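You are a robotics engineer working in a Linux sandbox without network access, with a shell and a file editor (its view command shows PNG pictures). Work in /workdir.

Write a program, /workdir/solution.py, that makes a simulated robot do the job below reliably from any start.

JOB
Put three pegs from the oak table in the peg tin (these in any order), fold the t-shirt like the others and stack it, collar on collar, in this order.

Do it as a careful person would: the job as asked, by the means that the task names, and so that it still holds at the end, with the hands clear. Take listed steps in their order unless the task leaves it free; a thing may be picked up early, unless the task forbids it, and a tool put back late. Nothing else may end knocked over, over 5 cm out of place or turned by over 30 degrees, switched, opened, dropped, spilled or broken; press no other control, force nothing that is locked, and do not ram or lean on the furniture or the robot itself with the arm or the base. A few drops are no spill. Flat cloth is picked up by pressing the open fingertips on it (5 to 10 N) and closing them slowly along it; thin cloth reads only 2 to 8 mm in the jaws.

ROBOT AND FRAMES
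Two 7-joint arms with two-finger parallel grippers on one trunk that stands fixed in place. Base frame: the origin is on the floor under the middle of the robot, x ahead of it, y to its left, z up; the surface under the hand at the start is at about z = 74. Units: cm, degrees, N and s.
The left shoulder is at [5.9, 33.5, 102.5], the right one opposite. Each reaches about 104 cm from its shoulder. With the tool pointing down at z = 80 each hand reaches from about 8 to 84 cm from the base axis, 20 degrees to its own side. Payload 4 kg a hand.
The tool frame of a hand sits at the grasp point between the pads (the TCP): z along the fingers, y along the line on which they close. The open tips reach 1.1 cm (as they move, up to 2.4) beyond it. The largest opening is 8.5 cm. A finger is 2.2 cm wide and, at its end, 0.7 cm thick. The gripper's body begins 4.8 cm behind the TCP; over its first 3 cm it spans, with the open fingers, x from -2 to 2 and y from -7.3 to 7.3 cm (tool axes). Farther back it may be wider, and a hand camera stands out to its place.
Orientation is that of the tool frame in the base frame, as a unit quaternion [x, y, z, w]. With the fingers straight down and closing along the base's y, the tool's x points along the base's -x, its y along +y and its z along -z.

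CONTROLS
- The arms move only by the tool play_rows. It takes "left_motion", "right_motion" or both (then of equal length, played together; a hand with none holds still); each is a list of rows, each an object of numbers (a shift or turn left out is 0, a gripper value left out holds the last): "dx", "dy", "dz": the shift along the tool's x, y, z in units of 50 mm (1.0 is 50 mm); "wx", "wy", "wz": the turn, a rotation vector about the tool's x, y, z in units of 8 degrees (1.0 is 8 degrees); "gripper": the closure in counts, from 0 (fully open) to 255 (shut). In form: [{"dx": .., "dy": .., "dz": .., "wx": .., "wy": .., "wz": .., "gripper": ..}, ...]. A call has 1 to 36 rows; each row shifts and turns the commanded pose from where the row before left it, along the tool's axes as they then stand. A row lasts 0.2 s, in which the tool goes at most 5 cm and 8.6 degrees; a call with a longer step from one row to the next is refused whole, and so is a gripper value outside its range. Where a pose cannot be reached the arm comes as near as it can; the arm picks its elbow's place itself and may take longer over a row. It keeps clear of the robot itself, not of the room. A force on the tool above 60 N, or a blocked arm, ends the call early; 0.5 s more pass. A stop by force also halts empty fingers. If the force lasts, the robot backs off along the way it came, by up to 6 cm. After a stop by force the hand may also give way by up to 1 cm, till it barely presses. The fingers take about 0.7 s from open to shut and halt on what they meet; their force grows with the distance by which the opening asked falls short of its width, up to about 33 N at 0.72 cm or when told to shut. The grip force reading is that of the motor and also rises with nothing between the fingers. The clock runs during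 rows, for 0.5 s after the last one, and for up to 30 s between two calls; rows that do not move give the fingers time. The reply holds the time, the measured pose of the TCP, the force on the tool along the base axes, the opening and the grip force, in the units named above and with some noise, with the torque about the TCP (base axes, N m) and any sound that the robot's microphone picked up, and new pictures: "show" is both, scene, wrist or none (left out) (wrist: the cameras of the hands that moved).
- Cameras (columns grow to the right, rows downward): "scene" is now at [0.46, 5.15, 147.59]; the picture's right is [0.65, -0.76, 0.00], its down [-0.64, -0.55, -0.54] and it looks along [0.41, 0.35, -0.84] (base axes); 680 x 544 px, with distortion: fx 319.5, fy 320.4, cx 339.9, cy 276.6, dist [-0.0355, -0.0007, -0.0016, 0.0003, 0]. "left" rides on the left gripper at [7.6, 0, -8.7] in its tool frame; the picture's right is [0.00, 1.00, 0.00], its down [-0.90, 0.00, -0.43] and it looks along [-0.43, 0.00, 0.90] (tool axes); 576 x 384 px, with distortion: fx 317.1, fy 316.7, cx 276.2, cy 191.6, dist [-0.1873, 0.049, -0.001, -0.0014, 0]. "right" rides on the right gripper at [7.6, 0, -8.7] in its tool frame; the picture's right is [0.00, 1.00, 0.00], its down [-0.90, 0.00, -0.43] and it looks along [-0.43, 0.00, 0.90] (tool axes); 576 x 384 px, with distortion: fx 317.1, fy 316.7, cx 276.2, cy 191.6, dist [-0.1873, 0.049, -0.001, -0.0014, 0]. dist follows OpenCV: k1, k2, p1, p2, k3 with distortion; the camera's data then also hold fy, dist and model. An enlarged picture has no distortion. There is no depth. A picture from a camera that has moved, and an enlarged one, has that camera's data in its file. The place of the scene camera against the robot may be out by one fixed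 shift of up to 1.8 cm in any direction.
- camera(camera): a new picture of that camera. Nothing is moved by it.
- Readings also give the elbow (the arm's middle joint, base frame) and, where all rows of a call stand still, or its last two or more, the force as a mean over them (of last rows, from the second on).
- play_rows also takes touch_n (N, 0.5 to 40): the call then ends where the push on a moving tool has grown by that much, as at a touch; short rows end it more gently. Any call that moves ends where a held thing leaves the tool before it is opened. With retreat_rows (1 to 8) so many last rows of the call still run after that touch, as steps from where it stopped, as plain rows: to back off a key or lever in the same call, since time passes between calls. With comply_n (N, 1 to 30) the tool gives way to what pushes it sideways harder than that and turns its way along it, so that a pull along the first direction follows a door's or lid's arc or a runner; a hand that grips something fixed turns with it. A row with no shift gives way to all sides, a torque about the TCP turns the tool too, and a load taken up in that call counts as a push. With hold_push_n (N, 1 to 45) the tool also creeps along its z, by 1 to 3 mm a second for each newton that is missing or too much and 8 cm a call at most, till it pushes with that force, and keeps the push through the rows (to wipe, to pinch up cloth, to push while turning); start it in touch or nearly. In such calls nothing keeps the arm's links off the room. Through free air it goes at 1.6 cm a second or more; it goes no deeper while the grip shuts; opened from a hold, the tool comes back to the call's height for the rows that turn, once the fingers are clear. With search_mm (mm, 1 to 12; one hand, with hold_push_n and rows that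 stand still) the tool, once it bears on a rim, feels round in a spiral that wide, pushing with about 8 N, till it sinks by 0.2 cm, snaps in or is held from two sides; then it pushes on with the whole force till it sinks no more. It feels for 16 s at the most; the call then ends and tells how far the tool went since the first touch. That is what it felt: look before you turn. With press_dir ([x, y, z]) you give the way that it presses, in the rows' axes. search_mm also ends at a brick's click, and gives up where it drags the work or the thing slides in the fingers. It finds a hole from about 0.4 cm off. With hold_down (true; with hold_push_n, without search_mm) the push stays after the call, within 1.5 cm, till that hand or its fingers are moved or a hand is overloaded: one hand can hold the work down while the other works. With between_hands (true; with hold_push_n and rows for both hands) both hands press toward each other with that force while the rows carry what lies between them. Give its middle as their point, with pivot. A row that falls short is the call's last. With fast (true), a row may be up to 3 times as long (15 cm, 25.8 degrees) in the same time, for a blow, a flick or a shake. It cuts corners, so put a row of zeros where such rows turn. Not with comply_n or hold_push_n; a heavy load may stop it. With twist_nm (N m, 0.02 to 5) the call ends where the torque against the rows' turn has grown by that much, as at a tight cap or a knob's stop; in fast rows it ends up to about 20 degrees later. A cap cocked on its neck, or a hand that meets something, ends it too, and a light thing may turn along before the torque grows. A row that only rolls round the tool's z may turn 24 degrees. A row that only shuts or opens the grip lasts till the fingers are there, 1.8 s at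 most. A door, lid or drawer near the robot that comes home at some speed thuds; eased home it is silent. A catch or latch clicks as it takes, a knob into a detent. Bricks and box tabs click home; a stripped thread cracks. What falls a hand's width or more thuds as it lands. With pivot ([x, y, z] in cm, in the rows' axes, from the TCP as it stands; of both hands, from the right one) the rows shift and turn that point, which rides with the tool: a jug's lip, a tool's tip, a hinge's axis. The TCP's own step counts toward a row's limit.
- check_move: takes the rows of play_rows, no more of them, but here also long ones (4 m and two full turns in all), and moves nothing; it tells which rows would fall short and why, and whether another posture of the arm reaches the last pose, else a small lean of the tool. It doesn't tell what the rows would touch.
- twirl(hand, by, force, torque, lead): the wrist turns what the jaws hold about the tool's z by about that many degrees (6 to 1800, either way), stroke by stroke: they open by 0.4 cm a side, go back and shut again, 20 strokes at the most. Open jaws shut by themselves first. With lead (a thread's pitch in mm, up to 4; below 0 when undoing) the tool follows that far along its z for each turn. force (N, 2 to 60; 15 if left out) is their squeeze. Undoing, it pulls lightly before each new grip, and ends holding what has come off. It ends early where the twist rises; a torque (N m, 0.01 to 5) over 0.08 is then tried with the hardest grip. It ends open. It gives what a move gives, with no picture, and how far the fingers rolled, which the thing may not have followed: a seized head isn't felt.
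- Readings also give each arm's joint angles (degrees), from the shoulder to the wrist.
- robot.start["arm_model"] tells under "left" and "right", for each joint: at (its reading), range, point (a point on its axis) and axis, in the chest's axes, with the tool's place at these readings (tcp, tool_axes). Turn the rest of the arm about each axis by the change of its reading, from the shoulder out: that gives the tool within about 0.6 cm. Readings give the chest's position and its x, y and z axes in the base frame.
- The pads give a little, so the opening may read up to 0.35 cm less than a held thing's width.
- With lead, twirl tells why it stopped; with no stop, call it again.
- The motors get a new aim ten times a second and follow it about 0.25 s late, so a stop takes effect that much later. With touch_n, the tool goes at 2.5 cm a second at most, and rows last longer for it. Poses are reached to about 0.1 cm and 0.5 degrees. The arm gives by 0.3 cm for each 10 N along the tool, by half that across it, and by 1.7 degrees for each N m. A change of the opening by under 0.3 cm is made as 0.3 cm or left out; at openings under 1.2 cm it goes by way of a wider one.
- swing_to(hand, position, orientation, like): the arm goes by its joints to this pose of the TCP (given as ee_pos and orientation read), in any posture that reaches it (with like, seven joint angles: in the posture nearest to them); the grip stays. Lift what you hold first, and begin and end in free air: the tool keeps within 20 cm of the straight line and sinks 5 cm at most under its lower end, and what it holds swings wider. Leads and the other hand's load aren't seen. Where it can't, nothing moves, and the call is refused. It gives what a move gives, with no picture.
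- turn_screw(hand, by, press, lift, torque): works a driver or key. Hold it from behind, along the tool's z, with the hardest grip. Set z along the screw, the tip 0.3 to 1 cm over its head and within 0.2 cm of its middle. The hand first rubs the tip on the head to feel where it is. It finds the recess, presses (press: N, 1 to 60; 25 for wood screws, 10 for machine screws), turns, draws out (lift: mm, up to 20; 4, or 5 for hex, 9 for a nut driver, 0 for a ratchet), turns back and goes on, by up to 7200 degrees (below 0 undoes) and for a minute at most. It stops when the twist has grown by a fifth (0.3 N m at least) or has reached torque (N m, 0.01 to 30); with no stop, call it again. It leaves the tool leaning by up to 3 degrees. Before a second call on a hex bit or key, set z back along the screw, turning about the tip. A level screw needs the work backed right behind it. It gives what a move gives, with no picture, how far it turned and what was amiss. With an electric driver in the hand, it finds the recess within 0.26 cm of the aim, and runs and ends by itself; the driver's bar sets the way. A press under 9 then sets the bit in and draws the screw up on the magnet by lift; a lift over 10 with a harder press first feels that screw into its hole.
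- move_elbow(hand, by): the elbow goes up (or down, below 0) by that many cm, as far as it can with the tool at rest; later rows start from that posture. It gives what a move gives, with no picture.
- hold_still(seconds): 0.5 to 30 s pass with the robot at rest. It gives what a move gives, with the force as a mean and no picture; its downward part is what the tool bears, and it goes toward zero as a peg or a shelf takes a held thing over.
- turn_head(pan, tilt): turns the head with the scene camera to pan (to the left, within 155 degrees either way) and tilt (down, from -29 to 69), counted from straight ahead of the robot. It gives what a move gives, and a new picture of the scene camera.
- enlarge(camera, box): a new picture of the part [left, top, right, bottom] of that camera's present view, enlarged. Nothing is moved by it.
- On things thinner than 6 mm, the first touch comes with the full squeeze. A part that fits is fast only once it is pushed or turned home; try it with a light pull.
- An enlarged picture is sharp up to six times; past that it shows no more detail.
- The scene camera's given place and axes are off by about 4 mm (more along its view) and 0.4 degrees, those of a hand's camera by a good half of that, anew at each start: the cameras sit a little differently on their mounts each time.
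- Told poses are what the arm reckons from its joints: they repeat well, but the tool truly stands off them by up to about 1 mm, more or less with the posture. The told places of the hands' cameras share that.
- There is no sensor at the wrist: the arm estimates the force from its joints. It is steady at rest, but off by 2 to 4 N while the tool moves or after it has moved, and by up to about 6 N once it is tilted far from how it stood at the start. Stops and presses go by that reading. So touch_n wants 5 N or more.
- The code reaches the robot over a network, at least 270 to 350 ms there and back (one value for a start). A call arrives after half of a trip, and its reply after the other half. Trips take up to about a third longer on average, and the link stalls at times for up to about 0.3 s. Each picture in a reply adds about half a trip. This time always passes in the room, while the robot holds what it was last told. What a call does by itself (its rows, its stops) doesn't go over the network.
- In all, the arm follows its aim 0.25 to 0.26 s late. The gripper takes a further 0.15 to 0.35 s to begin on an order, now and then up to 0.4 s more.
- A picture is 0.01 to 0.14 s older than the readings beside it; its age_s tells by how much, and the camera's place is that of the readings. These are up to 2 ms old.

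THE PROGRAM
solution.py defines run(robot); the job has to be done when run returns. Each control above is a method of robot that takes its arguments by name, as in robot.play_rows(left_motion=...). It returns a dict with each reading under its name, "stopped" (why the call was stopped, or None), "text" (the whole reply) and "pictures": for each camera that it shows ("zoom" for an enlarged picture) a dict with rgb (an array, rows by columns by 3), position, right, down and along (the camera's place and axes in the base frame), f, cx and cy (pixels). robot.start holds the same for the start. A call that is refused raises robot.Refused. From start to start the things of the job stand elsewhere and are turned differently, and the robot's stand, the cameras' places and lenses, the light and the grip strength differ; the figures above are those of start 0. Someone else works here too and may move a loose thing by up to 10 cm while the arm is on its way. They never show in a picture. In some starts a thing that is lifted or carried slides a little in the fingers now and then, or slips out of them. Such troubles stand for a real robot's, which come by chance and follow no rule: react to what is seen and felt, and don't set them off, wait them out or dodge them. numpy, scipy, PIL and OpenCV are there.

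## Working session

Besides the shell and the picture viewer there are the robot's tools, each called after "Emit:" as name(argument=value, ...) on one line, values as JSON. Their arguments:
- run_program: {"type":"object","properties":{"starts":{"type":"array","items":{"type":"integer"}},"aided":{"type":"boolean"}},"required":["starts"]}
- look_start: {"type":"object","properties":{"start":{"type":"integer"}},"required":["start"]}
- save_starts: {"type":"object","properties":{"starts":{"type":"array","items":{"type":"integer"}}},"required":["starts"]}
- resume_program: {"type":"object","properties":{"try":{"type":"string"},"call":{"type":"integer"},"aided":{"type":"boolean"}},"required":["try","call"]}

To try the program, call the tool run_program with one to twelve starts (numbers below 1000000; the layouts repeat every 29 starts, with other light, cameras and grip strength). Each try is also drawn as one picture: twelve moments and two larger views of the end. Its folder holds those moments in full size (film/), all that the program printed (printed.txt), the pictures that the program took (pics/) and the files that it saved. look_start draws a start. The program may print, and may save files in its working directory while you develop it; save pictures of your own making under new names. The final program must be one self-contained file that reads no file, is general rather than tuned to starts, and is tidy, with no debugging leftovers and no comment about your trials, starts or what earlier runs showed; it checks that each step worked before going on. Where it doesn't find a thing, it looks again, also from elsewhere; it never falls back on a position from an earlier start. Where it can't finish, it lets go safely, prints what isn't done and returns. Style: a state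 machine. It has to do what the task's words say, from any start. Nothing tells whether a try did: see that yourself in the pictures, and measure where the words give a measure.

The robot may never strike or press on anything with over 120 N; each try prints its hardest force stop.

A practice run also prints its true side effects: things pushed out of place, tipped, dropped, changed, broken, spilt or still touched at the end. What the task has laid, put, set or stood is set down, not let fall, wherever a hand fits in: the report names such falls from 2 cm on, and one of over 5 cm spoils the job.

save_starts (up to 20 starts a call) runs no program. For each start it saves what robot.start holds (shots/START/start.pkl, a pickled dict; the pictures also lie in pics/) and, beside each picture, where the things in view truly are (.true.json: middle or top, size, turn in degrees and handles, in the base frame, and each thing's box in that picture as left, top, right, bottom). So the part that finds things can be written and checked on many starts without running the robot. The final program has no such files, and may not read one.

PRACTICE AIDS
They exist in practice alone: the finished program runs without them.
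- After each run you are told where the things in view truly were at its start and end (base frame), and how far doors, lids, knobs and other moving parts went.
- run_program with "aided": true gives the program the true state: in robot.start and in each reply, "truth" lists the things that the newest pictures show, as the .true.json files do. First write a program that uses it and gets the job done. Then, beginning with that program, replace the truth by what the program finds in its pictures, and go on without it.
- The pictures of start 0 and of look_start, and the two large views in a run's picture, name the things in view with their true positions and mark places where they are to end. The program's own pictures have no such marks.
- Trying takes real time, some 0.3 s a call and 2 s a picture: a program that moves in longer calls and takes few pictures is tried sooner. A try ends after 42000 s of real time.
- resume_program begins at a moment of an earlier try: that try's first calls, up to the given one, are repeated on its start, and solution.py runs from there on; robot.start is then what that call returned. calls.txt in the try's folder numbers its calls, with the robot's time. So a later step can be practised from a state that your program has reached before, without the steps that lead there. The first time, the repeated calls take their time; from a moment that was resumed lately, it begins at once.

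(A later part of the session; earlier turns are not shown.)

```bash
cd /workdir && ls -la . src dev && wc -l src/*.py dev/*.py && cat src/arms.py
```

```text
.:
total 64
drwxr-xr-x 10 agent agent  4096 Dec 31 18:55 .
drwxr-xr-x 22 root  root   4096 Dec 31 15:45 ..
drwxr-xr-x  2 agent agent  4096 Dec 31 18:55 __pycache__
drwxr-xr-x  2 agent agent  4096 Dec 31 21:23 dev
drwxr-xr-x  2 agent agent  4096 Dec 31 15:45 pics
drwxr-xr-x 34 agent agent  4096 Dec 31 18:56 runs
drwxr-xr-x 31 agent agent  4096 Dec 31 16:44 shots
-rw-r--r--  1 agent agent 22094 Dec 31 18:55 solution.py
drwxr-xr-x  2 agent agent  4096 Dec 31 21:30 src
drwxr-xr-x  3 agent agent  4096 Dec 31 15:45 start0
drwxr-xr-x  8 agent agent  4096 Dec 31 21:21 tmp

dev:
total 984
drwxr-xr-x  2 agent agent   4096 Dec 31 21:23 .
drwxr-xr-x 10 agent agent   4096 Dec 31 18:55 ..
-rw-r--r--  1 agent agent   9584 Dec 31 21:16 arms_old.py
-rw-r--r--  1 agent agent 411552 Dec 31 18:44 balls.npy
-rw-r--r--  1 agent agent    519 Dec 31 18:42 balls.py
-rw-r--r--  1 agent agent    871 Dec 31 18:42 balls2.py
-rw-r--r--  1 agent agent 429440 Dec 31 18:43 balls_all.npy
-rw-r--r--  1 agent agent    712 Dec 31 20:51 cal.py
-rw-r--r--  1 agent agent  10667 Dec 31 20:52 cloth.py
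-rw-r--r--  1 agent agent   1027 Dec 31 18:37 dry.py
-rw-r--r--  1 agent agent  11376 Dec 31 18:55 exp2.py
-rw-r--r--  1 agent agent  14282 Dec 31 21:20 fake.py
-rw-r--r--  1 agent agent   1080 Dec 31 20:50 grid.py
-rw-r--r--  1 agent agent   7677 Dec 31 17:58 jit.py
-rw-r--r--  1 agent agent   2023 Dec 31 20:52 kin.py
-rw-r--r--  1 agent agent   1551 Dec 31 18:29 lay.py
-rw-r--r--  1 agent agent   7292 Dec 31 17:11 lib0.py
-rw-r--r--  1 agent agent    635 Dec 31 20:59 load.py
-rwxr-xr-x  1 agent agent     62 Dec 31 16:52 mk.sh
-rw-r--r--  1 agent agent    608 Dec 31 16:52 mont.py
-rw-r--r--  1 agent agent   1459 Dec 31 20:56 rec1.py
-rw-r--r--  1 agent agent   1722 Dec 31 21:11 rec2.py
-rw-r--r--  1 agent agent   1145 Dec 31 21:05 seq.py
-rw-r--r--  1 agent agent    279 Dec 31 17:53 short.py
-rw-r--r--  1 agent agent    703 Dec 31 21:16 t_col.py
-rw-r--r--  1 agent agent   1006 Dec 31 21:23 t_peg.py
-rw-r--r--  1 agent agent    896 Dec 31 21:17 t_scene.py
-rw-r--r--  1 agent agent   1785 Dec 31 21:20 t_shirt.py
-rw-r--r--  1 agent agent   1227 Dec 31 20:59 t_tip.py
-rw-r--r--  1 agent agent    975 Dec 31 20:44 tops.py
-rw-r--r--  1 agent agent   1134 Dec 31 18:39 trace.py

src:
total 84
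drwxr-xr-x  2 agent agent  4096 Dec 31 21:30 .
drwxr-xr-x 10 agent agent  4096 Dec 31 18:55 ..
-rw-r--r--  1 agent agent 13300 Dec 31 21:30 arms.py
-rw-r--r--  1 agent agent 19226 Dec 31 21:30 job.py
-rw-r--r--  1 agent agent 10501 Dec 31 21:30 plan.py
-rw-r--r--  1 agent agent  8626 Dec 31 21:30 scene.py
-rw-r--r--  1 agent agent  4695 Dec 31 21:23 shirt.py
-rw-r--r--  1 agent agent  4721 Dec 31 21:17 view.py
   298 src/arms.py
   368 src/job.py
   189 src/plan.py
   149 src/scene.py
    82 src/shirt.py
   105 src/view.py
   223 dev/arms_old.py
     9 dev/balls.py
    16 dev/balls2.py
    11 dev/cal.py
   163 dev/cloth.py
    18 dev/dry.py
   162 dev/exp2.py
   200 dev/fake.py
    15 dev/grid.py
   145 dev/jit.py
    39 dev/kin.py
    25 dev/lay.py
   132 dev/lib0.py
    10 dev/load.py
    11 dev/mont.py
    18 dev/rec1.py
    24 dev/rec2.py
    18 dev/seq.py
     4 dev/short.py
     8 dev/t_col.py
    15 dev/t_peg.py
    12 dev/t_scene.py
    25 dev/t_shirt.py
    16 dev/t_tip.py
    14 dev/tops.py
    17 dev/trace.py
  2541 total
"""Put three pegs in the peg tin, then fold the t-shirt and stack it on the pile."""
from collections import namedtuple
from functools import partial

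import cv2
import numpy as np
from scipy import ndimage, optimize
from scipy.spatial.transform import Rotation

HANDS = ("left", "right")
SIDE = {"left": 1, "right": -1}
SHOULDER = {hand: np.array([6.0, 33.0 * SIDE[hand], 102.5]) for hand in HANDS}
UPPER_ARM, FOREARM, HAND_LENGTH = 42.1, 31.4, 33.35
FINGER = 2.4  # from the TCP to the ends of the shut fingers
TABLE = 74.0
UP = np.array([0.0, 0.0, 1.0])


class Trouble(Exception):
    """A step did not go as it should."""


# ---------------------------------------------------------------- geometry

def dot(first, second):
    return np.einsum("...i,...i->...", first, second)


def length(vector):
    return np.sqrt(dot(vector, vector))


def unit(vector):
    return vector / (length(vector)[..., None] + 1e-9)


def heading(degrees):
    return np.stack([np.cos(np.radians(degrees)), np.sin(np.radians(degrees))], axis=-1)


def bearing(vector):
    return np.degrees(np.arctan2(vector[..., 1], vector[..., 0]))


def wrap(degrees, period=360.0):
    return (degrees + period / 2) % period - period / 2


def across(vector):
    """The vector turned a quarter turn to the left."""
    return np.stack([-vector[..., 1], vector[..., 0]], axis=-1)


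def with_z(xy, z):
    return np.stack(np.broadcast_arrays(xy[..., 0], xy[..., 1], z), axis=-1)


def above(xy, height):
    """The point at a height over the table."""
    return with_z(xy, TABLE + height)


def grid(*ranges):
    """Every combination of the ranges' values, one flat array for each range."""
    return [values.ravel() for values in np.meshgrid(*ranges, indexing="ij")]


def straight(points):
    """The ends of the straight line through a row of points, and the most by which a point misses it."""
    shares = np.linspace(0, 1, len(points))
    slope, start = np.polyfit(shares, points, 1)
    return start, start + slope, length(points - start - shares[:, None] * slope).max()


def over(value, easy, limit):
    """A cost that is zero as far as `easy`, one at `limit` and steep beyond it."""
    share = np.maximum((value - easy) / (limit - easy), 0)
    return np.minimum(share, 1) ** 3 + 30 * np.maximum(share - 1, 0)


# ---------------------------------------------------------------- postures

# The fingertips' place, the way the fingers point, and the bearing of the camera's side of the hand.
Posture = namedtuple("Posture", "tip pointing yaw cost opening", defaults=(0.0, None))


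def aim(direction, lean):
    """Straight down, leant toward a bearing."""
    return with_z(heading(direction) * np.sin(np.radians(lean))[..., None], -np.cos(np.radians(lean)))


def camera_side(pointing, yaw):
    level = with_z(heading(yaw), 0.0)
    return unit(level - pointing * dot(level, pointing)[..., None])


def tool_axes(posture):
    side = camera_side(posture.pointing, posture.yaw)
    return Rotation.from_matrix(np.column_stack([side, np.cross(posture.pointing, side), posture.pointing]))


def outward(hand, tip):
    return bearing(tip[..., :2] - SHOULDER[hand][:2])


def arm_joints(hand, tip, pointing):
    """The elbow, held upright, and the wrist."""
    wrist = tip - HAND_LENGTH * pointing
    span, along = length(wrist - SHOULDER[hand])[..., None], unit(wrist - SHOULDER[hand])
    out = np.minimum((span ** 2 + UPPER_ARM ** 2 - FOREARM ** 2) / (2 * span), UPPER_ARM)
    return SHOULDER[hand] + along * out + unit(UP - along * along[..., 2:]) * np.sqrt(UPPER_ARM ** 2 - out ** 2), wrist


def effort(hand, tip, pointing, yaw, other=None):
    """How near a posture comes to the arm's limits, to the table and to the other hand's fingertips."""
    elbow, wrist = arm_joints(hand, tip, pointing)
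    reach, forearm = wrist - SHOULDER[hand], unit(wrist - elbow)
    span, swing = length(reach), bearing(reach)
    camera = tip + 7.6 * camera_side(pointing, yaw) - 11.1 * pointing
    out = unit(reach[..., :2])
    slopes = [np.degrees(np.arctan2(dot(link[..., :2], out), -link[..., 2])) for link in (forearm, pointing)]
    lean = np.degrees(np.arccos(-pointing[..., 2]))
    cost = (over(span, 60, 71.5) + over(span, 38, 31) + over(-SIDE[hand] * swing, 55, 82)
            + over(dot(forearm, pointing), 0.1, -0.3) + over(slopes[0] - slopes[1], 30, -25)
            + over(abs(yaw - swing), 100, 160) + over(lean - 4 * (tip[..., 2] - TABLE), 22, 53)
            + over(camera[..., 2] - TABLE, 10, 7))
    if other is not None:
        apart = (other - tip)[..., :2]
        room = np.maximum(length(apart) / 2, length(apart) - 11)
        for point, radius, margin in ((camera, 3, 3), (tip - 12 * pointing, 4.5, 2), (wrist, 5, 7)):
            cost = cost + over(room - radius - dot((point - tip)[..., :2], unit(apart)), margin, 0.3)
    return cost


def cheapest(tip, pointings, yaws, costs):
    """The best of the postures that lie along the last axis of the costs."""
    pick = costs.argmin(axis=-1)[..., None]
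    pointing = np.take_along_axis(np.broadcast_to(pointings, costs.shape + (3,)), pick[..., None], -2)[..., 0, :]
    return Posture(tip, pointing, np.take_along_axis(np.broadcast_to(yaws, costs.shape), pick, -1)[..., 0], costs.min(axis=-1))


def hold_posture(hand, tip, yaw, other=None, wish=None):
    """The easiest posture with a given yaw; `wish` is a way that the fingers should point if they can."""
    swerves, leans = grid(np.arange(-150.0, 181, 30), np.array([0.0, 8, 16, 24, 32, 39, 46, 52, 59, 67, 75, 82, 88]))
    useful = np.where(leans == 0, swerves == 0, (leans < 35) | (abs(swerves) < 70))
    yaw, out = np.asarray(yaw)[..., None], outward(hand, tip)[..., None]
    pointings = aim(out + swerves[useful], leans[useful])
    costs = effort(hand, tip[..., None, :], pointings, yaw, None if other is None else other[..., None, :])
    costs += 0.3 * length(pointings - aim(out, 18)) ** 2 if wish is None else length(pointings - wish[..., None, :]) ** 2
    return cheapest(tip, pointings, yaw, costs)


def pinch_posture(hand, tip, ridge, skew, other=None):
    """The easiest posture with level fingertips that pinch up a ridge along a bearing, give or take `skew`.

    Hands that work close together turn their cameras toward each other and lean their wrists apart.
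    """
    skews, flips, leans = grid(np.linspace(-1, 1, 5), np.array([0.0, 180.0]), np.array([-15.0, -7, 0, 9, 17, 24, 30, 36, 42, 48]))
    out = outward(hand, tip)[..., None]
    yaws = out + wrap(np.asarray(ridge)[..., None] + flips + skews * skew - out)
    pointings = aim(yaws, leans)
    costs = effort(hand, tip[..., None, :], pointings, yaws, None if other is None else other[..., None, :])
    costs += 0.5 * skews ** 2 + 0.1 * (leans / 30) ** 2 + 0.1 * ((yaws - out) / 90) ** 2
    if other is not None:
        apart = (other - tip)[..., None, :2]
        costs += 9 * ((length(apart) < 20) & (dot(heading(yaws), apart) < 0))
    return cheapest(tip, pointings, yaws, costs)


def crowding(postures):
    """How near the arms come to each other."""
    if len(postures) < 2:
        return 0.0
    points = []
    for hand, posture in postures.items():
        elbow, wrist = arm_joints(hand, posture.tip, posture.pointing)
        links = ((SHOULDER[hand], elbow), (elbow, wrist), (wrist, posture.tip - 9 * posture.pointing))
        points.append(np.stack([a + (b - a) * share for a, b in links for share in (0, 0.25, 0.5, 0.75)], axis=-2))
    return over(length(points[0][..., None, :] - points[1][..., None, :, :]).min(axis=(-1, -2)), 22, 12.5)


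def total(postures):
    return sum(posture.cost for posture in postures.values()) + crowding(postures)


# ---------------------------------------------------------------- arms

class Arms:
    """Moves the hands through postures and keeps the newest readings."""

    def __init__(self, robot):
        self.robot = robot
        self.now = dict(robot.start)

    def call(self, control, **arguments):
        try:
            reply = getattr(self.robot, control)(**arguments)
        except self.robot.Refused as refusal:
            raise Trouble(f"{control} was refused: {refusal}") from refusal
        self.now.update(reply)
        return reply

    def axes(self, hand):
        return Rotation.from_quat(self.now[hand + "_orientation"])

    def tip(self, hand):
        return self.now[hand + "_ee_pos"] + self.axes(hand).apply(FINGER * UP)

    def posture(self, hand):
        _, closing, pointing = self.axes(hand).as_matrix().T
        out = outward(hand, self.tip(hand))
        return Posture(self.tip(hand), pointing, out + wrap(bearing(closing) + 90 - out))

    def opening(self, hand):
        return self.now[hand + "_opening"]

    def rows(self, stations, pace):
        """Rows that take the hands from station to station in step with each other."""
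        poses = {hand: (self.tip(hand), self.axes(hand)) for hand in stations[0]}
        rows = {hand: [] for hand in poses}
        for station in stations:
            legs, count = {}, 1
            for hand, (tip, axes) in poses.items():
                shift, turn = station[hand].tip - tip, (axes.inv() * tool_axes(station[hand])).as_rotvec()
                far = length(shift) + FINGER * length(turn[:2])
                count = max(count, int(np.ceil(max(far / 4.9 / pace, np.degrees(length(turn)) / 8.4 / max(pace, 1)))))
                legs[hand] = shift, turn
            for hand, (shift, turn) in legs.items():
                step = Rotation.from_rotvec(turn / count)
                for _ in range(count):
                    tip, axes = poses[hand]
                    poses[hand] = tip + shift / count, axes * step
                    along = axes.inv().apply(shift / count) + FINGER * (UP - step.apply(UP))
                    row = dict(zip(("dx", "dy", "dz", "wx", "wy", "wz"), [*along / 5, *np.degrees(turn) / count / 8]))
                    if station[hand].opening is not None:
                        row["gripper"] = closure(station[hand].opening)
                    rows[hand].append({name: float(value) for name, value in row.items()})
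        return rows

    def move(self, stations, pace=1.0, **options):
        """Play the stations, each a posture for every moving hand. Tells whether a touch ended the move."""
        rows = self.rows(stations, pace)
        if pace > 1:
            options["fast"] = True
        for first in range(0, len(next(iter(rows.values()))), 36):
            reply = self.call("play_rows", **{hand + "_motion": rows[hand][first:first + 36] for hand in rows}, **options)
            if reply["stopped"] and "touch_n" in options and "left the tool" not in reply["stopped"]:
                return True
            if reply["stopped"] or "out of reach" in reply["text"]:
                raise Trouble(reply["stopped"] or "a hand fell short")
        return False

    def grip(self, hands, opening):
        self.call("play_rows", **{hand + "_motion": [{"gripper": closure(opening)}] for hand in hands})

    def arcs(self, goals, opening=None):
        """Stations that take the hands round their shoulders to the goals' places and yaws."""
        stations = [{} for _ in range(4)]
        for hand, goal in goals.items():
            start, end = (np.array([outward(hand, p.tip), length((p.tip - SHOULDER[hand])[:2]), p.tip[2], p.yaw])
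                          for p in (self.posture(hand), goal))
            for index, station in enumerate(stations, 1):
                angle, radius, z, yaw = start + (end - start) * index / len(stations)
                tip = with_z(SHOULDER[hand][:2] + radius * heading(angle), z)
                others = [other.tip for name, other in goals.items() if name != hand and index == len(stations)]
                station[hand] = hold_posture(hand, tip, yaw, *others)._replace(opening=opening)
        return stations

    @staticmethod
    def parking(hand):
        tip = above(SHOULDER[hand][:2] + 46 * heading(72.0 * SIDE[hand]), 30)
        return hold_posture(hand, tip, outward(hand, tip))

    def reset(self, hand):
        """Swing to the parking place with the elbow upright."""
        goal = self.parking(hand)
        self.call("swing_to", hand=hand, position=(goal.tip - FINGER * goal.pointing).tolist(),
                  orientation=tool_axes(goal).as_quat().tolist(), like=[-72, 21, 0, 77, 0, 82, 0])

    def park(self):
        """Raise the hands and take them out to the sides, clear of the head's view."""
        away = {hand: self.posture(hand) for hand in HANDS if length(self.tip(hand) - self.parking(hand).tip) > 2}
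        if away:
            tips = {hand: with_z(now.tip, max(now.tip[2], TABLE + 15)) for hand, now in away.items()}
            self.move([{hand: hold_posture(hand, tips[hand], now.yaw, partner(tips, hand)) for hand, now in away.items()}], 1.5)
            self.move(self.arcs({hand: self.parking(hand) for hand in away}), 1.5)
        for hand in HANDS:
            if max(abs(self.now[hand + "_joint angles"][joint]) for joint in (2, 4)) > 30:
                self.reset(hand)


def closure(opening):
    return float(255 * (1 - opening / 8.5))


def partner(places, hand):
    """The other hand's place, if it has one."""
    return next((place for name, place in places.items() if name != hand), None)
```

```bash
cd /workdir && cat src/view.py src/scene.py
```

```text
# ---------------------------------------------------------------- pictures

CELL = 0.25  # the side of one cell of the plan view
PLAN = np.stack(np.meshgrid(np.arange(12.0, 120.0, CELL), np.arange(-90.0, 100.0, CELL), indexing="ij"), axis=-1)


def sample(field, xy):
    """The values of a plan-view field at places on the table."""
    index = np.rint((np.asarray(xy)[..., :2] - PLAN[0, 0]) / CELL).astype(int)
    return field[np.clip(index[..., 0], 0, len(PLAN) - 1), np.clip(index[..., 1], 0, PLAN.shape[1] - 1)]


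def smooth_sample(field, xy):
    return ndimage.map_coordinates(field, np.moveaxis((xy - PLAN[0, 0]) / CELL, -1, 0), order=1, mode="nearest")


def filled(polygon):
    """The plan-view mask of a polygon."""
    corners = np.rint((np.asarray(polygon)[:, 1::-1] - PLAN[0, 0, ::-1]) / CELL).astype(np.int32)
    return cv2.fillPoly(np.zeros(PLAN.shape[:2], np.uint8), [corners], 1) > 0


def depth(mask):
    """How far inside the mask each cell lies; negative outside."""
    inside, outside = (cv2.distanceTransform(part.astype(np.uint8), cv2.DIST_L2, 5) for part in (mask, ~mask))
    return np.where(mask, inside - 0.5, 0.5 - outside) * CELL


def opened(mask, radius):
    return depth(depth(mask) > radius) > -radius


def closed(mask, radius):
    return ~opened(~mask, radius)


def pieces(mask, least_area):
    """The connected parts of a mask, the largest first."""
    labels, _ = ndimage.label(mask)
    areas = np.bincount(labels.ravel())[1:] * CELL ** 2
    return [labels == index + 1 for index in np.argsort(-areas) if areas[index] >= least_area]


def outline(mask):
    """The outer edge of a mask as a ring of places."""
    contours, _ = cv2.findContours(mask.astype(np.uint8), cv2.RETR_EXTERNAL, cv2.CHAIN_APPROX_NONE)
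    ring = max(contours, key=len)[:, 0, ::-1] * CELL + PLAN[0, 0]
    return ndimage.gaussian_filter1d(ring, 1.5, axis=0, mode="wrap")


def placed(points, origin, angle):
    """Points given in a frame whose first axis has this bearing, as places on the table."""
    points, axis = np.asarray(points, float), heading(angle)[..., None, :]
    return origin[..., None, :] + points[..., :1] * axis + points[..., 1:] * across(axis)


def rectangle(centre, angle, size):
    return placed(np.array([[1, 1], [-1, 1], [-1, -1], [1, -1]]) * np.asarray(size) / 2, centre, angle)


def fit(field, shape, guess, prior=lambda _: ()):
    """The numbers that put the points of shape(numbers) where the field is zero, and the points' mean miss."""
    def misses(change):
        return np.append(smooth_sample(field, shape(guess + change)), prior(guess + change))

    change = optimize.least_squares(lambda x: misses(x - 100), np.full(len(guess), 100.0), loss="cauchy", f_scale=0.6,
                                    diff_step=1e-3, max_nfev=40).x - 100
    return guess + change, np.minimum(abs(smooth_sample(field, shape(guess + change))), 4).mean()


class View:
    """A picture with the place of its camera."""

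    def __init__(self, picture, correction=0.0):
        self.rgb = np.asarray(picture["rgb"])
        self.position = np.asarray(picture["position"], float) + correction
        self.axes = np.array([picture["right"], picture["down"], picture["along"]], float)
        self.focal = np.array([picture["f"], picture.get("fy") or picture["f"]])
        self.centre = np.array([picture["cx"], picture["cy"]])
        self.lens = np.zeros(5) if picture.get("dist") is None else picture["dist"]

    def pixels(self, points):
        local = (np.asarray(points, float) - self.position) @ self.axes.T
        x, y = np.moveaxis(local[..., :2] / np.maximum(local[..., 2:], 1e-3), -1, 0)
        k1, k2, p1, p2, _ = self.lens
        square = np.minimum(x * x + y * y, 2.5)
        gain = 1 + k1 * square + k2 * square ** 2
        bent = np.stack([x * gain + 2 * p1 * x * y + p2 * (square + 2 * x * x),
                         y * gain + 2 * p2 * x * y + p1 * (square + 2 * y * y)], axis=-1)
        return self.centre + self.focal * bent

    def ray(self, pixel):
        """The way to what a pixel of an enlarged picture shows."""
        return unit(np.append((pixel - self.centre) / self.focal, 1) @ self.axes)

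    def behind(self, points):
        """The places on the table that these points hide."""
        return (self.position + (points - self.position) * (self.position[2] - TABLE) / (self.position - points)[..., 2:])[..., :2]

    def plan(self, height):
        """The picture as seen from straight above at a height over the table; black where nothing is seen."""
        pixels = np.clip(self.pixels(above(PLAN, height)), -9, 9000).astype(np.float32)
        return cv2.remap(self.rgb, pixels, None, cv2.INTER_LINEAR).astype(np.float32)


# ---------------------------------------------------------------- the table and the rigid things on it

TABLE_SIZE = np.array([72.0, 100.0])
PILE_SIZE, PILE_HEIGHT = np.array([23.0, 20.6]), 3.7  # without the collar, which stands out
TIN_SIZE, TIN_HEIGHT = np.array([15.0, 10.0]), 4.5
PEG_WIDTH = 1.6
Place = namedtuple("Place", "centre angle")


def blueness(picture):
    return np.log((picture[..., 2] + 3) / (picture[..., 0] + 3))


def find_table(view):
    """The middle of the rectangle of the table's size that holds the blue tin and has an edge along each side."""
    plan = view.plan(0)
    seen = depth(plan.sum(axis=-1) > 0) > 1.5
    shades = np.log(plan + 3) @ np.array([[0.3, -1.0], [0.3, 0.0], [0.3, 1.0]])
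    rows, columns = (TABLE_SIZE / CELL).astype(int)
    blue = depth(seen & (shades[..., 1] > np.median(shades[seen][:, 1]) + 1.15)) > -3
    score = 0.04 * np.minimum(ndimage.uniform_filter(blue * TABLE_SIZE.prod(), (rows, columns), mode="constant") / 400, 1)
    for axis, (run, apart) in enumerate(((columns, rows), (rows, columns))):
        slopes = ndimage.gaussian_filter(shades, np.roll([1.2, 20], axis), order=np.roll([1, 0], axis), axes=(0, 1))
        edges = ndimage.maximum_filter1d(np.minimum(length(slopes), 0.03) * seen, 5, axis)
        lines = ndimage.gaussian_filter1d(ndimage.uniform_filter1d(edges, run, 1 - axis, mode="constant"), 2, axis)
        score = score + sum(ndimage.shift(lines, np.roll([way * apart // 2, 0], axis), order=0) for way in (-1, 1))
    return PLAN[np.unravel_index(np.argmax(score * (abs(PLAN[..., 0] - 65) < 20)), score.shape)]


def box_outline(view, centre, angle, size, height):
    """Places along the outline of a box as the camera sees it against the table."""
    corners = rectangle(centre, angle, size)
    points = []
    for start, end in zip(corners, np.roll(corners, -1, axis=0)):
        edge = start + (end - start) * np.linspace(0.2, 0.8, 7)[:, None]
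        side_shows = dot(across(start - end), view.position[:2] - start) > 0
        points.append(view.behind(above(edge, 0 if side_shows else height)))
    return np.concatenate(points)


def fit_box(view, mask, size, height, guesses):
    """The place of a box that best explains a mask, and the mean miss of its outline."""
    field = depth(mask)
    fits = [fit(field, lambda x: box_outline(view, x[:2], x[2], size, height), np.append(*guess)) for guess in guesses]
    numbers, miss = min(fits, key=lambda result: result[1])
    return Place(numbers[:2], numbers[2]), miss


def turned_guesses(view, mask, height):
    middle = PLAN[mask].mean(axis=0)
    middle += (view.position[:2] - middle) * height / 2 / (view.position[2] - TABLE)
    return [Place(middle, angle) for angle in range(0, 180, 30)]


def find_pegs(view, bare, clear):
    """The pegs on the bare part of the table, the clearest first. A peg is a bar lighter than the wood on both sides."""
    plan = view.plan(PEG_WIDTH / 2)
    light = np.log(plan[..., :2].mean(axis=-1) + 3)
    shade = ndimage.grey_closing(light, 4)
    blue = blueness(plan)
    bare = bare & (depth(plan.sum(axis=-1) > 0) > 1)
    if not bare.any():
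        return []
    wood = bare & (blue < np.median(blue[bare]) + 0.4) & (shade > np.median(shade[bare]) - 0.5)
    ground = ndimage.gaussian_filter(shade * wood, 16) / (ndimage.gaussian_filter(1.0 * wood, 16) + 1e-6)
    glow = np.float32((np.clip(shade - ground, -0.03, 0.4) + 0.6 * np.minimum(shade - ndimage.grey_opening(light, 4), 0.5)) * wood)
    cells = np.stack(np.meshgrid(*[np.arange(-28, 29) * CELL] * 2, indexing="ij"), axis=-1)
    angles, scores = np.arange(0.0, 180, 5), []
    for angle in angles:
        along, aside = dot(cells, heading(angle)), dot(cells, heading(angle + 90))
        bar, flank = abs(aside) < 0.55, (abs(along) < 5) & (abs(abs(aside) - 2) < 0.7)
        parts = [bar & (abs(along - middle) < 1.6) for middle in (-3.2, 0, 3.2)]
        parts += [flank & (aside < 0), flank & (aside > 0), bar & (abs(abs(along) - 6) < 0.8)]
        means = np.array([cv2.filter2D(glow, -1, np.float32(part / part.sum())) for part in parts])
        scores.append((means[:3].min(axis=0) + means[:3].mean(axis=0)) / 2 - means[3:].max(axis=0))
    best, turn = np.max(scores, axis=0), np.argmax(scores, axis=0)
    peaks = np.argwhere((best == ndimage.maximum_filter(best, 21)) & (best > clear))
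    return [Place(PLAN[cell], angles[turn[cell]]) for cell in sorted(map(tuple, peaks), key=lambda cell: -best[cell])]


def fingertip_ray(view, tip, axes):
    """The way in which an enlarged picture shows the ends of a hand's shut fingers against the wood."""
    picture = ndimage.gaussian_filter(view.rgb.astype(float), 1.5, axes=(0, 1))
    pixels = np.stack(np.meshgrid(np.arange(picture.shape[1]), np.arange(picture.shape[0])), axis=-1)
    expected = view.pixels(tip)
    near = length(pixels - expected) < 5 * view.focal[0] / length(tip - view.position)
    light = picture.mean(axis=-1) / np.median(picture[near].mean(axis=-1))
    labels, count = ndimage.label(near & ((light < 0.45) | (light < 0.85) & (blueness(picture) > np.median(blueness(picture[near])) + 0.45)))
    if count == 0:
        raise Trouble("the fingers are not in the picture")
    finger = pixels[labels == 1 + np.bincount(labels.ravel())[1:].argmax()]
    ways = heading(bearing(expected - view.pixels(tip - axes.apply(UP))) + np.array([-35, 35]))
    corners = view.pixels(tip + axes.apply(with_z(rectangle(np.zeros(2), 0.0, (2.1, 1.3)), 0.0)))
    return view.ray(expected + np.linalg.solve(ways, (finger @ ways.T).max(axis=0) - (corners @ ways.T).max(axis=0)))


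class Scene:
    """What one picture shows on the table. Colour tells wood, white cloth, its stripes and the blue tin apart."""

    def __init__(self, view, table):
        self.view, self.plan = view, view.plan(0)
        self.top = filled(rectangle(table, 0.0, TABLE_SIZE))
        light = self.plan.mean(axis=-1)
        blue = blueness(self.plan)
        inner = (depth(self.top) > 3) & (light > 0)
        wood = inner & (blue < np.percentile(blue[inner], 25) + 0.3)
        self.blue = np.where((depth(self.top) > -3.5) & (light > 8), blue - np.median(blue[wood]), 0)
        self.light = light / np.median(light[wood])
        self.tin_mask = self.find_tin_mask()
        white = (self.blue > 0.43) & (self.light > 0.22) & (depth(self.tin_mask) < -0.8)
        self.white = opened(ndimage.binary_fill_holes(closed(opened(white, 0.2), 0.4)), 0.4)
        self.stripes = self.white & (self.blue > np.median(self.blue[self.white]) + 0.11) if self.white.any() else self.white

    def find_tin_mask(self):
        hulls = [filled(cv2.convexHull(outline(piece).astype(np.float32))[:, 0])
                 for piece in pieces(closed((self.blue > 1.15) & (self.light < 0.9), 0.4), 15)]
        fits = [hull for hull in hulls if 130 < hull.sum() * CELL ** 2 < 330]
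        return max(fits, key=lambda hull: self.blue[hull].mean(), default=np.zeros_like(self.top))

    def tin(self):
        if not self.tin_mask.any():
            return None
        place, miss = fit_box(self.view, self.tin_mask, TIN_SIZE, TIN_HEIGHT, turned_guesses(self.view, self.tin_mask, TIN_HEIGHT))
        return place if miss < 0.8 else None

    def pile(self, last=None):
        """The pile's place; its angle is the way to the collar, the end without stripes."""
        found = []
        for piece in pieces(self.white, 400):
            guesses = turned_guesses(self.view, piece, PILE_HEIGHT) + [last] * (last is not None)
            place, miss = fit_box(self.view, piece, PILE_SIZE, PILE_HEIGHT, guesses)
            marks = PLAN[self.stripes & self.covered(place, PILE_SIZE, PILE_HEIGHT) & (depth(piece) > 1)]
            if miss < 0.8 and len(marks) * CELL ** 2 > 8:
                to_collar = self.view.behind(above(place.centre, PILE_HEIGHT)) - np.median(marks, axis=0)
                angle = place.angle + 90 * np.rint(wrap(bearing(to_collar) - place.angle) / 90)
                found.append(fit_box(self.view, piece, PILE_SIZE, PILE_HEIGHT, [Place(place.centre, wrap(angle))]))
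        return min(found, key=lambda result: result[1])[0] if found else None

    def covered(self, place, size, height):
        corners = rectangle(*place, size)
        points = np.concatenate([corners, self.view.behind(above(corners, height))])
        return filled(cv2.convexHull(points.astype(np.float32))[:, 0])

    def bare(self):
        """The part of the table that is neither cloth nor tin."""
        taken = np.any([self.tin_mask, *pieces(self.white, 60)], axis=0)
        return (depth(self.top) > 0.7) & (depth(taken) < -1.0)
```

```bash
cd /workdir && cat src/shirt.py src/plan.py
```

```text
# ---------------------------------------------------------------- the shirt

SHIRT_LENGTH, HALF_WIDTH = 49.5, 17.3
# Half of the flat shirt's outline, from the hem's middle toward the collar and out to the side.
HALF_OUTLINE = np.array([[0, 0], [0, 17.3], [29.3, 17.3], [28.5, 21.3], [37.5, 26.5], [43.7, 15.5], [47.6, 6.8], [49.5, 5.5], [47.7, 0]])
Hem = namedtuple("Hem", "middle angle half_width slant")


def both_sides(points):
    return np.concatenate([points, np.asarray(points) * [1, -1]])


def hem_points(hem, reach):
    """Places along the hem and this far up both sides."""
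    up = np.linspace(2.5, reach, 8)
    sides = [np.stack([up, way * hem.half_width + up * np.tan(np.radians(hem.slant))], axis=-1) for way in (1, -1)]
    edge = np.stack([np.zeros(12), np.linspace(-0.88, 0.88, 12) * hem.half_width], axis=-1)
    return placed(np.concatenate([edge, *sides]), hem.middle, hem.angle)


class Shirt:
    """The loose shirt's outline, taken at the height at which its edge lies."""

    def __init__(self, scene, mask, height):
        seen_at = scene.view.behind(above(PLAN, height))
        self.mask, self.shade = sample(mask, seen_at), np.log(sample(scene.light, seen_at) + 0.05)
        self.field, self.ring = depth(self.mask), outline(self.mask)
        self.area, self.centre = self.mask.sum() * CELL ** 2, PLAN[self.mask].mean(axis=0)
        self.stripes = PLAN[sample(scene.stripes, seen_at) & (self.field > 1.5)]

    def face_up(self):
        return len(self.stripes) * CELL ** 2 > 60

    def inside(self, point, margin):
        """The nearest place with this much cloth all round it."""
        places = PLAN[self.field >= min(margin, self.field.max())]
        return places[length(places - point).argmin()]

    def extreme(self, direction):
        return self.ring[dot(self.ring, direction).argmax()]

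    def peak(self):
        """The best end to take a heap by: one that sticks far out and lies smooth, as a sleeve or a corner does."""
        out = -sample(depth(opened(self.mask, min(4.5, self.field.max() - 0.5))), self.ring)
        ends = np.flatnonzero(out == ndimage.maximum_filter1d(out, 31, mode="wrap"))
        patches = [self.shade[(self.field > 0.8) & (length(PLAN - self.ring[end]) < 3.5)] for end in ends]
        return self.ring[ends[np.argmax(out[ends] / [0.02 + (patch.std() if len(patch) > 8 else 1) for patch in patches])]]

    def crossing(self, point, direction):
        """Where a line through a place on the cloth leaves it, behind and ahead."""
        ends = []
        for way in (-1, 1):
            steps = point + way * np.arange(0, 70, 0.1)[:, None] * direction
            ends.append(steps[np.argmax(smooth_sample(self.field, steps) < 0)])
        return np.array(ends)

    def hem(self):
        """The hem, where it lies straight with both corners out; else None."""
        corner, angle = grid(np.arange(0, len(self.ring), 4), np.arange(0.0, 360, 4))
        middles = self.ring[corner] + HALF_WIDTH * heading(angle + 90)
        points = placed(hem_points(Hem(np.zeros(2), 0.0, HALF_WIDTH, 0.0), 14), middles, angle)
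        misses = np.minimum(abs(sample(self.field, points)), 4).mean(axis=-1) + 9 * (sample(self.field, middles + 12 * heading(angle)) < 7)
        best = misses.argmin()
        numbers, miss = fit(self.field, lambda x: hem_points(Hem(x[:2], *x[2:]), 21), np.array([*middles[best], angle[best], HALF_WIDTH, 0]),
                            lambda x: [0.5 * (x[3] - HALF_WIDTH), 0.05 * x[4]])
        hem = Hem(numbers[:2], *numbers[2:])
        corners = placed(both_sides([[0, hem.half_width]]), hem.middle, hem.angle)
        self.hem_miss = miss, sample(self.field, corners).min()
        return hem if miss < 0.6 and 15 < hem.half_width < 19 and sample(self.field, corners).min() > -2.6 else None

    def collar(self, hem):
        """The place of the collar's top, where both shoulders lie flat at a shirt's length from the hem; else None."""
        out = np.linspace(0, 16, 14)
        shape = both_sides(np.stack([np.interp(out, HALF_OUTLINE[:3:-1, 1], HALF_OUTLINE[:3:-1, 0]) - SHIRT_LENGTH, out], axis=-1))
        way = hem.angle + hem.slant
        top = self.crossing(hem.middle + 10 * heading(way), heading(way))[1] + 1.5 * heading(way)
        numbers, miss = min((fit(self.field, lambda x: placed(shape, x[:2], x[2]), np.append(top + aside * heading(way + 90), way),
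                                 lambda x: [0.04 * (x[2] - way)]) for aside in (-4, 0, 4)), key=lambda result: result[1])
        self.collar_miss = miss, length(numbers[:2] - hem.middle)
        return Place(numbers[:2], numbers[2]) if miss < 0.8 and 44 < length(numbers[:2] - hem.middle) < 53 else None


# ---------------------------------------------------------------- choosing hands, postures and places

OUT_OF_REACH = 4.0  # a pair of postures that costs more than this cannot be taken
PEG_LEANS = np.arange(-15.0, 50, 5)
FOLD_WIDTH, FOLD_TAPER, FOLD_LENGTH = 21.0, 1.0, 25.2  # between the side folds; less at each shoulder; collar to half fold
STACK_SPAN = 12.0

# Pinching postures by hand, and the line between them: its middle, its bearing toward the first hand, its length.
Grip = namedtuple("Grip", "postures middle angle span")
# The line's middle, bearing and height at each stop of its way; `back` is the bearing in which the cloth trails.
Lay = namedtuple("Lay", "cost grip stops back")


def peg_postures(hand, place, slant, steepest):
    """For each of PEG_LEANS, the easiest posture with the jaws across a peg at this place, give or take `slant`."""
    slants, flips = grid(np.linspace(-1, 1, 7), np.array([0.0, 180.0]))
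    tip, out = above(place.centre, 0.3)[..., None, :], outward(hand, place.centre)[..., None, None]
    yaws = out + wrap(np.asarray(place.angle)[..., None, None] + flips + slants * slant - out)
    pointings = aim(yaws, PEG_LEANS[:, None])
    costs = sum(effort(hand, tip[..., None, :] + rise * UP, pointings, yaws) for rise in (0, 7)) / 2
    return cheapest(tip, pointings, yaws, costs + 0.7 * slants ** 2 + over(abs(PEG_LEANS[:, None]), 0, steepest))


def peg_carries(start, end, steepest):
    """By hand, the postures that pick a peg up and that put it down. The same lean at both keeps it level."""
    return {hand: (peg_postures(hand, start, 40, 50), peg_postures(hand, end, 0, steepest)) for hand in HANDS}


def carry_cost(carries):
    return np.min([pick.cost + put.cost for pick, put in carries.values()], axis=(0, -1))


def best_carry(carries):
    hand = min(carries, key=lambda name: carry_cost({name: carries[name]}))
    lean = np.argmin(sum(posture.cost for posture in carries[hand]))
    return hand, *(Posture(posture.tip[0], posture.pointing[lean], posture.yaw[lean]) for posture in carries[hand])


def take(order, first, second, skew):
    """The grip of these hands on two places, or of one hand on the first place with the second toward the cloth."""
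    if len(order) == 1:
        angle = bearing(first - second) + 90
        return Grip({order[0]: pinch_posture(order[0], above(first, 0), angle, skew)}, first, angle, 0.0)
    tips, angle = dict(zip(order, (above(first, 0), above(second, 0)))), bearing(first - second)
    postures = {hand: pinch_posture(hand, tips[hand], angle, skew, partner(tips, hand)) for hand in order}
    return Grip(postures, (first + second) / 2, angle, length(first - second))


def grips(first, second, skew, orders=(HANDS, HANDS[::-1])):
    """The grips on two places that are in reach."""
    options = [take(order, first, second, skew) for order in orders]
    return [grip for grip in options if total(grip.postures) < OUT_OF_REACH]


def grip_cost(first, second, skew):
    return np.minimum(*(total(take(order, first, second, skew).postures) for order in (HANDS, HANDS[::-1])))


def station(grip, middle, angle, height, wish=None):
    """The hands' postures with their line at a place, bearing and height."""
    tips = {hand: above(middle + way * grip.span / 2 * heading(angle), height) for hand, way in zip(grip.postures, (1, -1))}
    return {hand: hold_posture(hand, tip, grip.postures[hand].yaw + angle - grip.angle, partner(tips, hand), wish)
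            for hand, tip in tips.items()}


def trailing(back):
    """Fingers that point back at the cloth they draw, so that the pinched edge falls forward when let go."""
    return aim(back, 26)


def best_lay(grip, stops, back, cost):
    """The easiest of several ways, given side by side in the arrays."""
    stops = [(middle + np.zeros((len(cost), 2)), angle + np.zeros(len(cost)), height) for middle, angle, height in stops]
    back = back + np.zeros(len(cost))
    for stop in stops[:-2]:
        cost = cost + 0.6 * total(station(grip, *stop))
    cost = cost + total(grip.postures) + total(station(grip, *stops[-1], trailing(back)))
    best = cost.argmin()
    return Lay(cost[best], grip, [(middle[best], angle[best], height) for middle, angle, height in stops], back[best])


def cramped(room, points):
    return 3 * over(-sample(room, points), -4, 3).mean(axis=-1)


def spread(grip, room, footprint, sides, ahead):
    """Plan to hang the cloth from a grip and to draw it out on the table.

    `footprint` is half the cloth's outline, back from the hands and to the side; `sides` are the sides of the hands'
    line on which it may trail; ahead(first, second, back) is the cost of going on from where the hands end.
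    """
    drop = footprint[:, 0].max()
    outline_points = both_sides(np.vstack([footprint, [drop + 4, grip.span / 2]]))
    middles = PLAN[::14, ::14][room[::14, ::14] > 0]
    chosen = []
    for turn, side in zip(*grid(np.arange(-120.0, 121, 15), sides)):
        angle, back = grip.angle + turn, grip.angle + turn + 90 * side
        ends = placed(both_sides([[0, grip.span / 2], [drop + 4, grip.span / 2]]), middles, back)
        fits = cramped(room, placed(outline_points, middles, back)) + 0.2 * (turn / 90) ** 2
        shoulders = np.repeat([SHOULDER[hand][:2] for hand in (list(grip.postures) * 2)[:2][::-side]], 2, axis=0)
        rough = fits + (over(length(ends - shoulders), 60, 98) + over(length(ends - shoulders), 45, 20)).mean(axis=-1)
        chosen += [(*middles[index], angle, back, fits[index]) for index in np.argsort(rough)[:36] if rough[index] < 12]
    if not chosen:
        raise Trouble("there is no room to lay the shirt out")
    x, y, angle, back, cost = np.array(chosen).T
    middle = np.stack([x, y], axis=-1)
    start, half = middle + (drop + 4) * heading(back), grip.span / 2 * heading(angle)
    stops = [(grip.middle, grip.angle, 9), (0.55 * grip.middle + 0.45 * start, 0.6 * grip.angle + 0.4 * angle, 0.75 * drop),
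             (start, angle, drop + 2), ((start + middle) / 2, angle, drop / 2 + 1), (middle + 4 * heading(back), angle, 3.5),
             (middle, angle, 1.0)]
    return best_lay(grip, stops, back, cost + ahead(middle + half, middle - half, back))


def tuck(grip, room, inward, height, least_draw, ahead):
    """Plan to lift a fold line till the side beyond it hangs, and to lay the line out again over that side."""
    draw, aside, turn = grid(least_draw + np.array([0, 3, 6, 10, 14, 18]), np.array([-0.35, 0, 0.35]), np.array([-1, -0.5, 0, 0.5, 1]))
    turn = turn * np.minimum(2 * (draw - least_draw), 20)
    middle = grip.middle - draw[:, None] * heading(inward) + (aside * (draw - least_draw))[:, None] * heading(grip.angle)
    angle, half = grip.angle + turn, grip.span / 2 * heading(grip.angle + turn)
    edge = placed(np.linspace([-grip.span / 2 - 4, 0], [grip.span / 2 + 4, 0], 7), middle, angle)
    cost = cramped(room, edge) + 0.03 * draw + 0.015 * abs(turn) + 0.5 * abs(aside)
    stops = [(grip.middle + share * height * heading(inward), grip.angle, rise)
             for share, rise in ((0.3, 0.5 * height), (0.9, height), (0.5, 0.56 * height), (0.12, 3.0))] + [(middle, angle, 1.0)]
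    return best_lay(grip, stops, inward + turn, cost + ahead(middle + half, middle - half, inward + turn))


def stack_grip(middle, collar, pile):
    """The grip on a strip's half line; `collar` is the bearing of its collar end."""
    order = HANDS if dot(heading(pile.angle), pile.centre) > 0 else HANDS[::-1]
    return take(order, middle + STACK_SPAN / 2 * heading(collar + 90), middle - STACK_SPAN / 2 * heading(collar + 90), 10)


def stack_cost(middle, collar, pile):
    return total(stack_grip(middle, collar, pile).postures) + over(abs(wrap(collar - pile.angle)), 20, 110)


def stack(grip, pile):
    """Plan to hang the strip by its half line and to draw it over the pile from the collar's end."""
    angle, back = grip.angle + wrap(pile.angle + 90 - grip.angle), heading(pile.angle)
    end, short = pile.centre - (PILE_SIZE[0] / 2 - 1.3) * back, np.arange(0.0, 9)
    run, hang = (FOLD_LENGTH + 1.5 - short)[:, None], PILE_HEIGHT + FOLD_LENGTH
    stops = [(grip.middle, grip.angle, 14), (grip.middle, grip.angle, hang + 1.5),
             ((grip.middle + end + run * back) / 2, (grip.angle + angle) / 2, hang + 1.5), (end + run * back, angle, hang + 1),
             (end + np.minimum(run, FOLD_LENGTH - 0.5) * back, angle, hang - 2), (end + 13 * back, angle, PILE_HEIGHT + 12.5),
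             (end + 2.5 * back, angle, PILE_HEIGHT + 3.5), (end, angle, PILE_HEIGHT + 1.6)]
    return best_lay(grip, stops, pile.angle, 0.4 * short)


# ---- what each way of laying the shirt leaves to do

def after_heap(first, _, back):
    return grip_cost(first, first + 48 * heading(back), 45)


def after_pair(first, second, back):
    apexes = [(first + second) / 2 + share * (first - second) + 31 * heading(back) for share in (-0.2, 0.1)]
    return np.mean([grip_cost(first, apex, 45) for apex in apexes], axis=0)


def after_corners(first, second, back):
    far, half = (first + second) / 2 + 37 * heading(back), 16 * unit(first - second)
    return (grip_cost(far + half, far - half, 30) + grip_cost(second, second + 32 * heading(back), 30)) / 2


def side_line(hem_middle, collar, aside):
    """The two pinches of a side fold of a flat shirt: at the shoulder and at the hem."""
    points = placed([[44, aside], [1.5, aside]], hem_middle, collar)
    return points[..., 0, :], points[..., 1, :]


def after_hem(pile, first, second, back):
    middle, half, costs = (first + second) / 2, FOLD_WIDTH / 2, []
    for way in (1, -1):
        other = [grip_cost(*side_line(middle, back, way * (draw - half)), 18) + 0.04 * draw for draw in (2, 11)]
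        costs.append(grip_cost(*side_line(middle, back, way * half), 18) + np.minimum(*other))
    strips = [stack_cost(middle + 24 * heading(back) + aside * heading(back + 90), back, pile) + 0.04 * abs(aside) for aside in (-8, 0, 8)]
    return np.min(costs, axis=0) + np.min(strips, axis=0)


def after_first_side(pile, shoulder, hem, back):
    over_there = FOLD_WIDTH * heading(back)
    strips = [after_second_side(pile, shoulder + share * over_there, hem + share * over_there, back + 180) + share / 2 for share in (1, 1.4)]
    return grip_cost(shoulder + over_there, hem + over_there, 18) + np.minimum(*strips)


def after_second_side(pile, shoulder, hem, back):
    return stack_cost((shoulder + hem) / 2 + FOLD_WIDTH / 2 * heading(back), bearing(shoulder - hem), pile)
```

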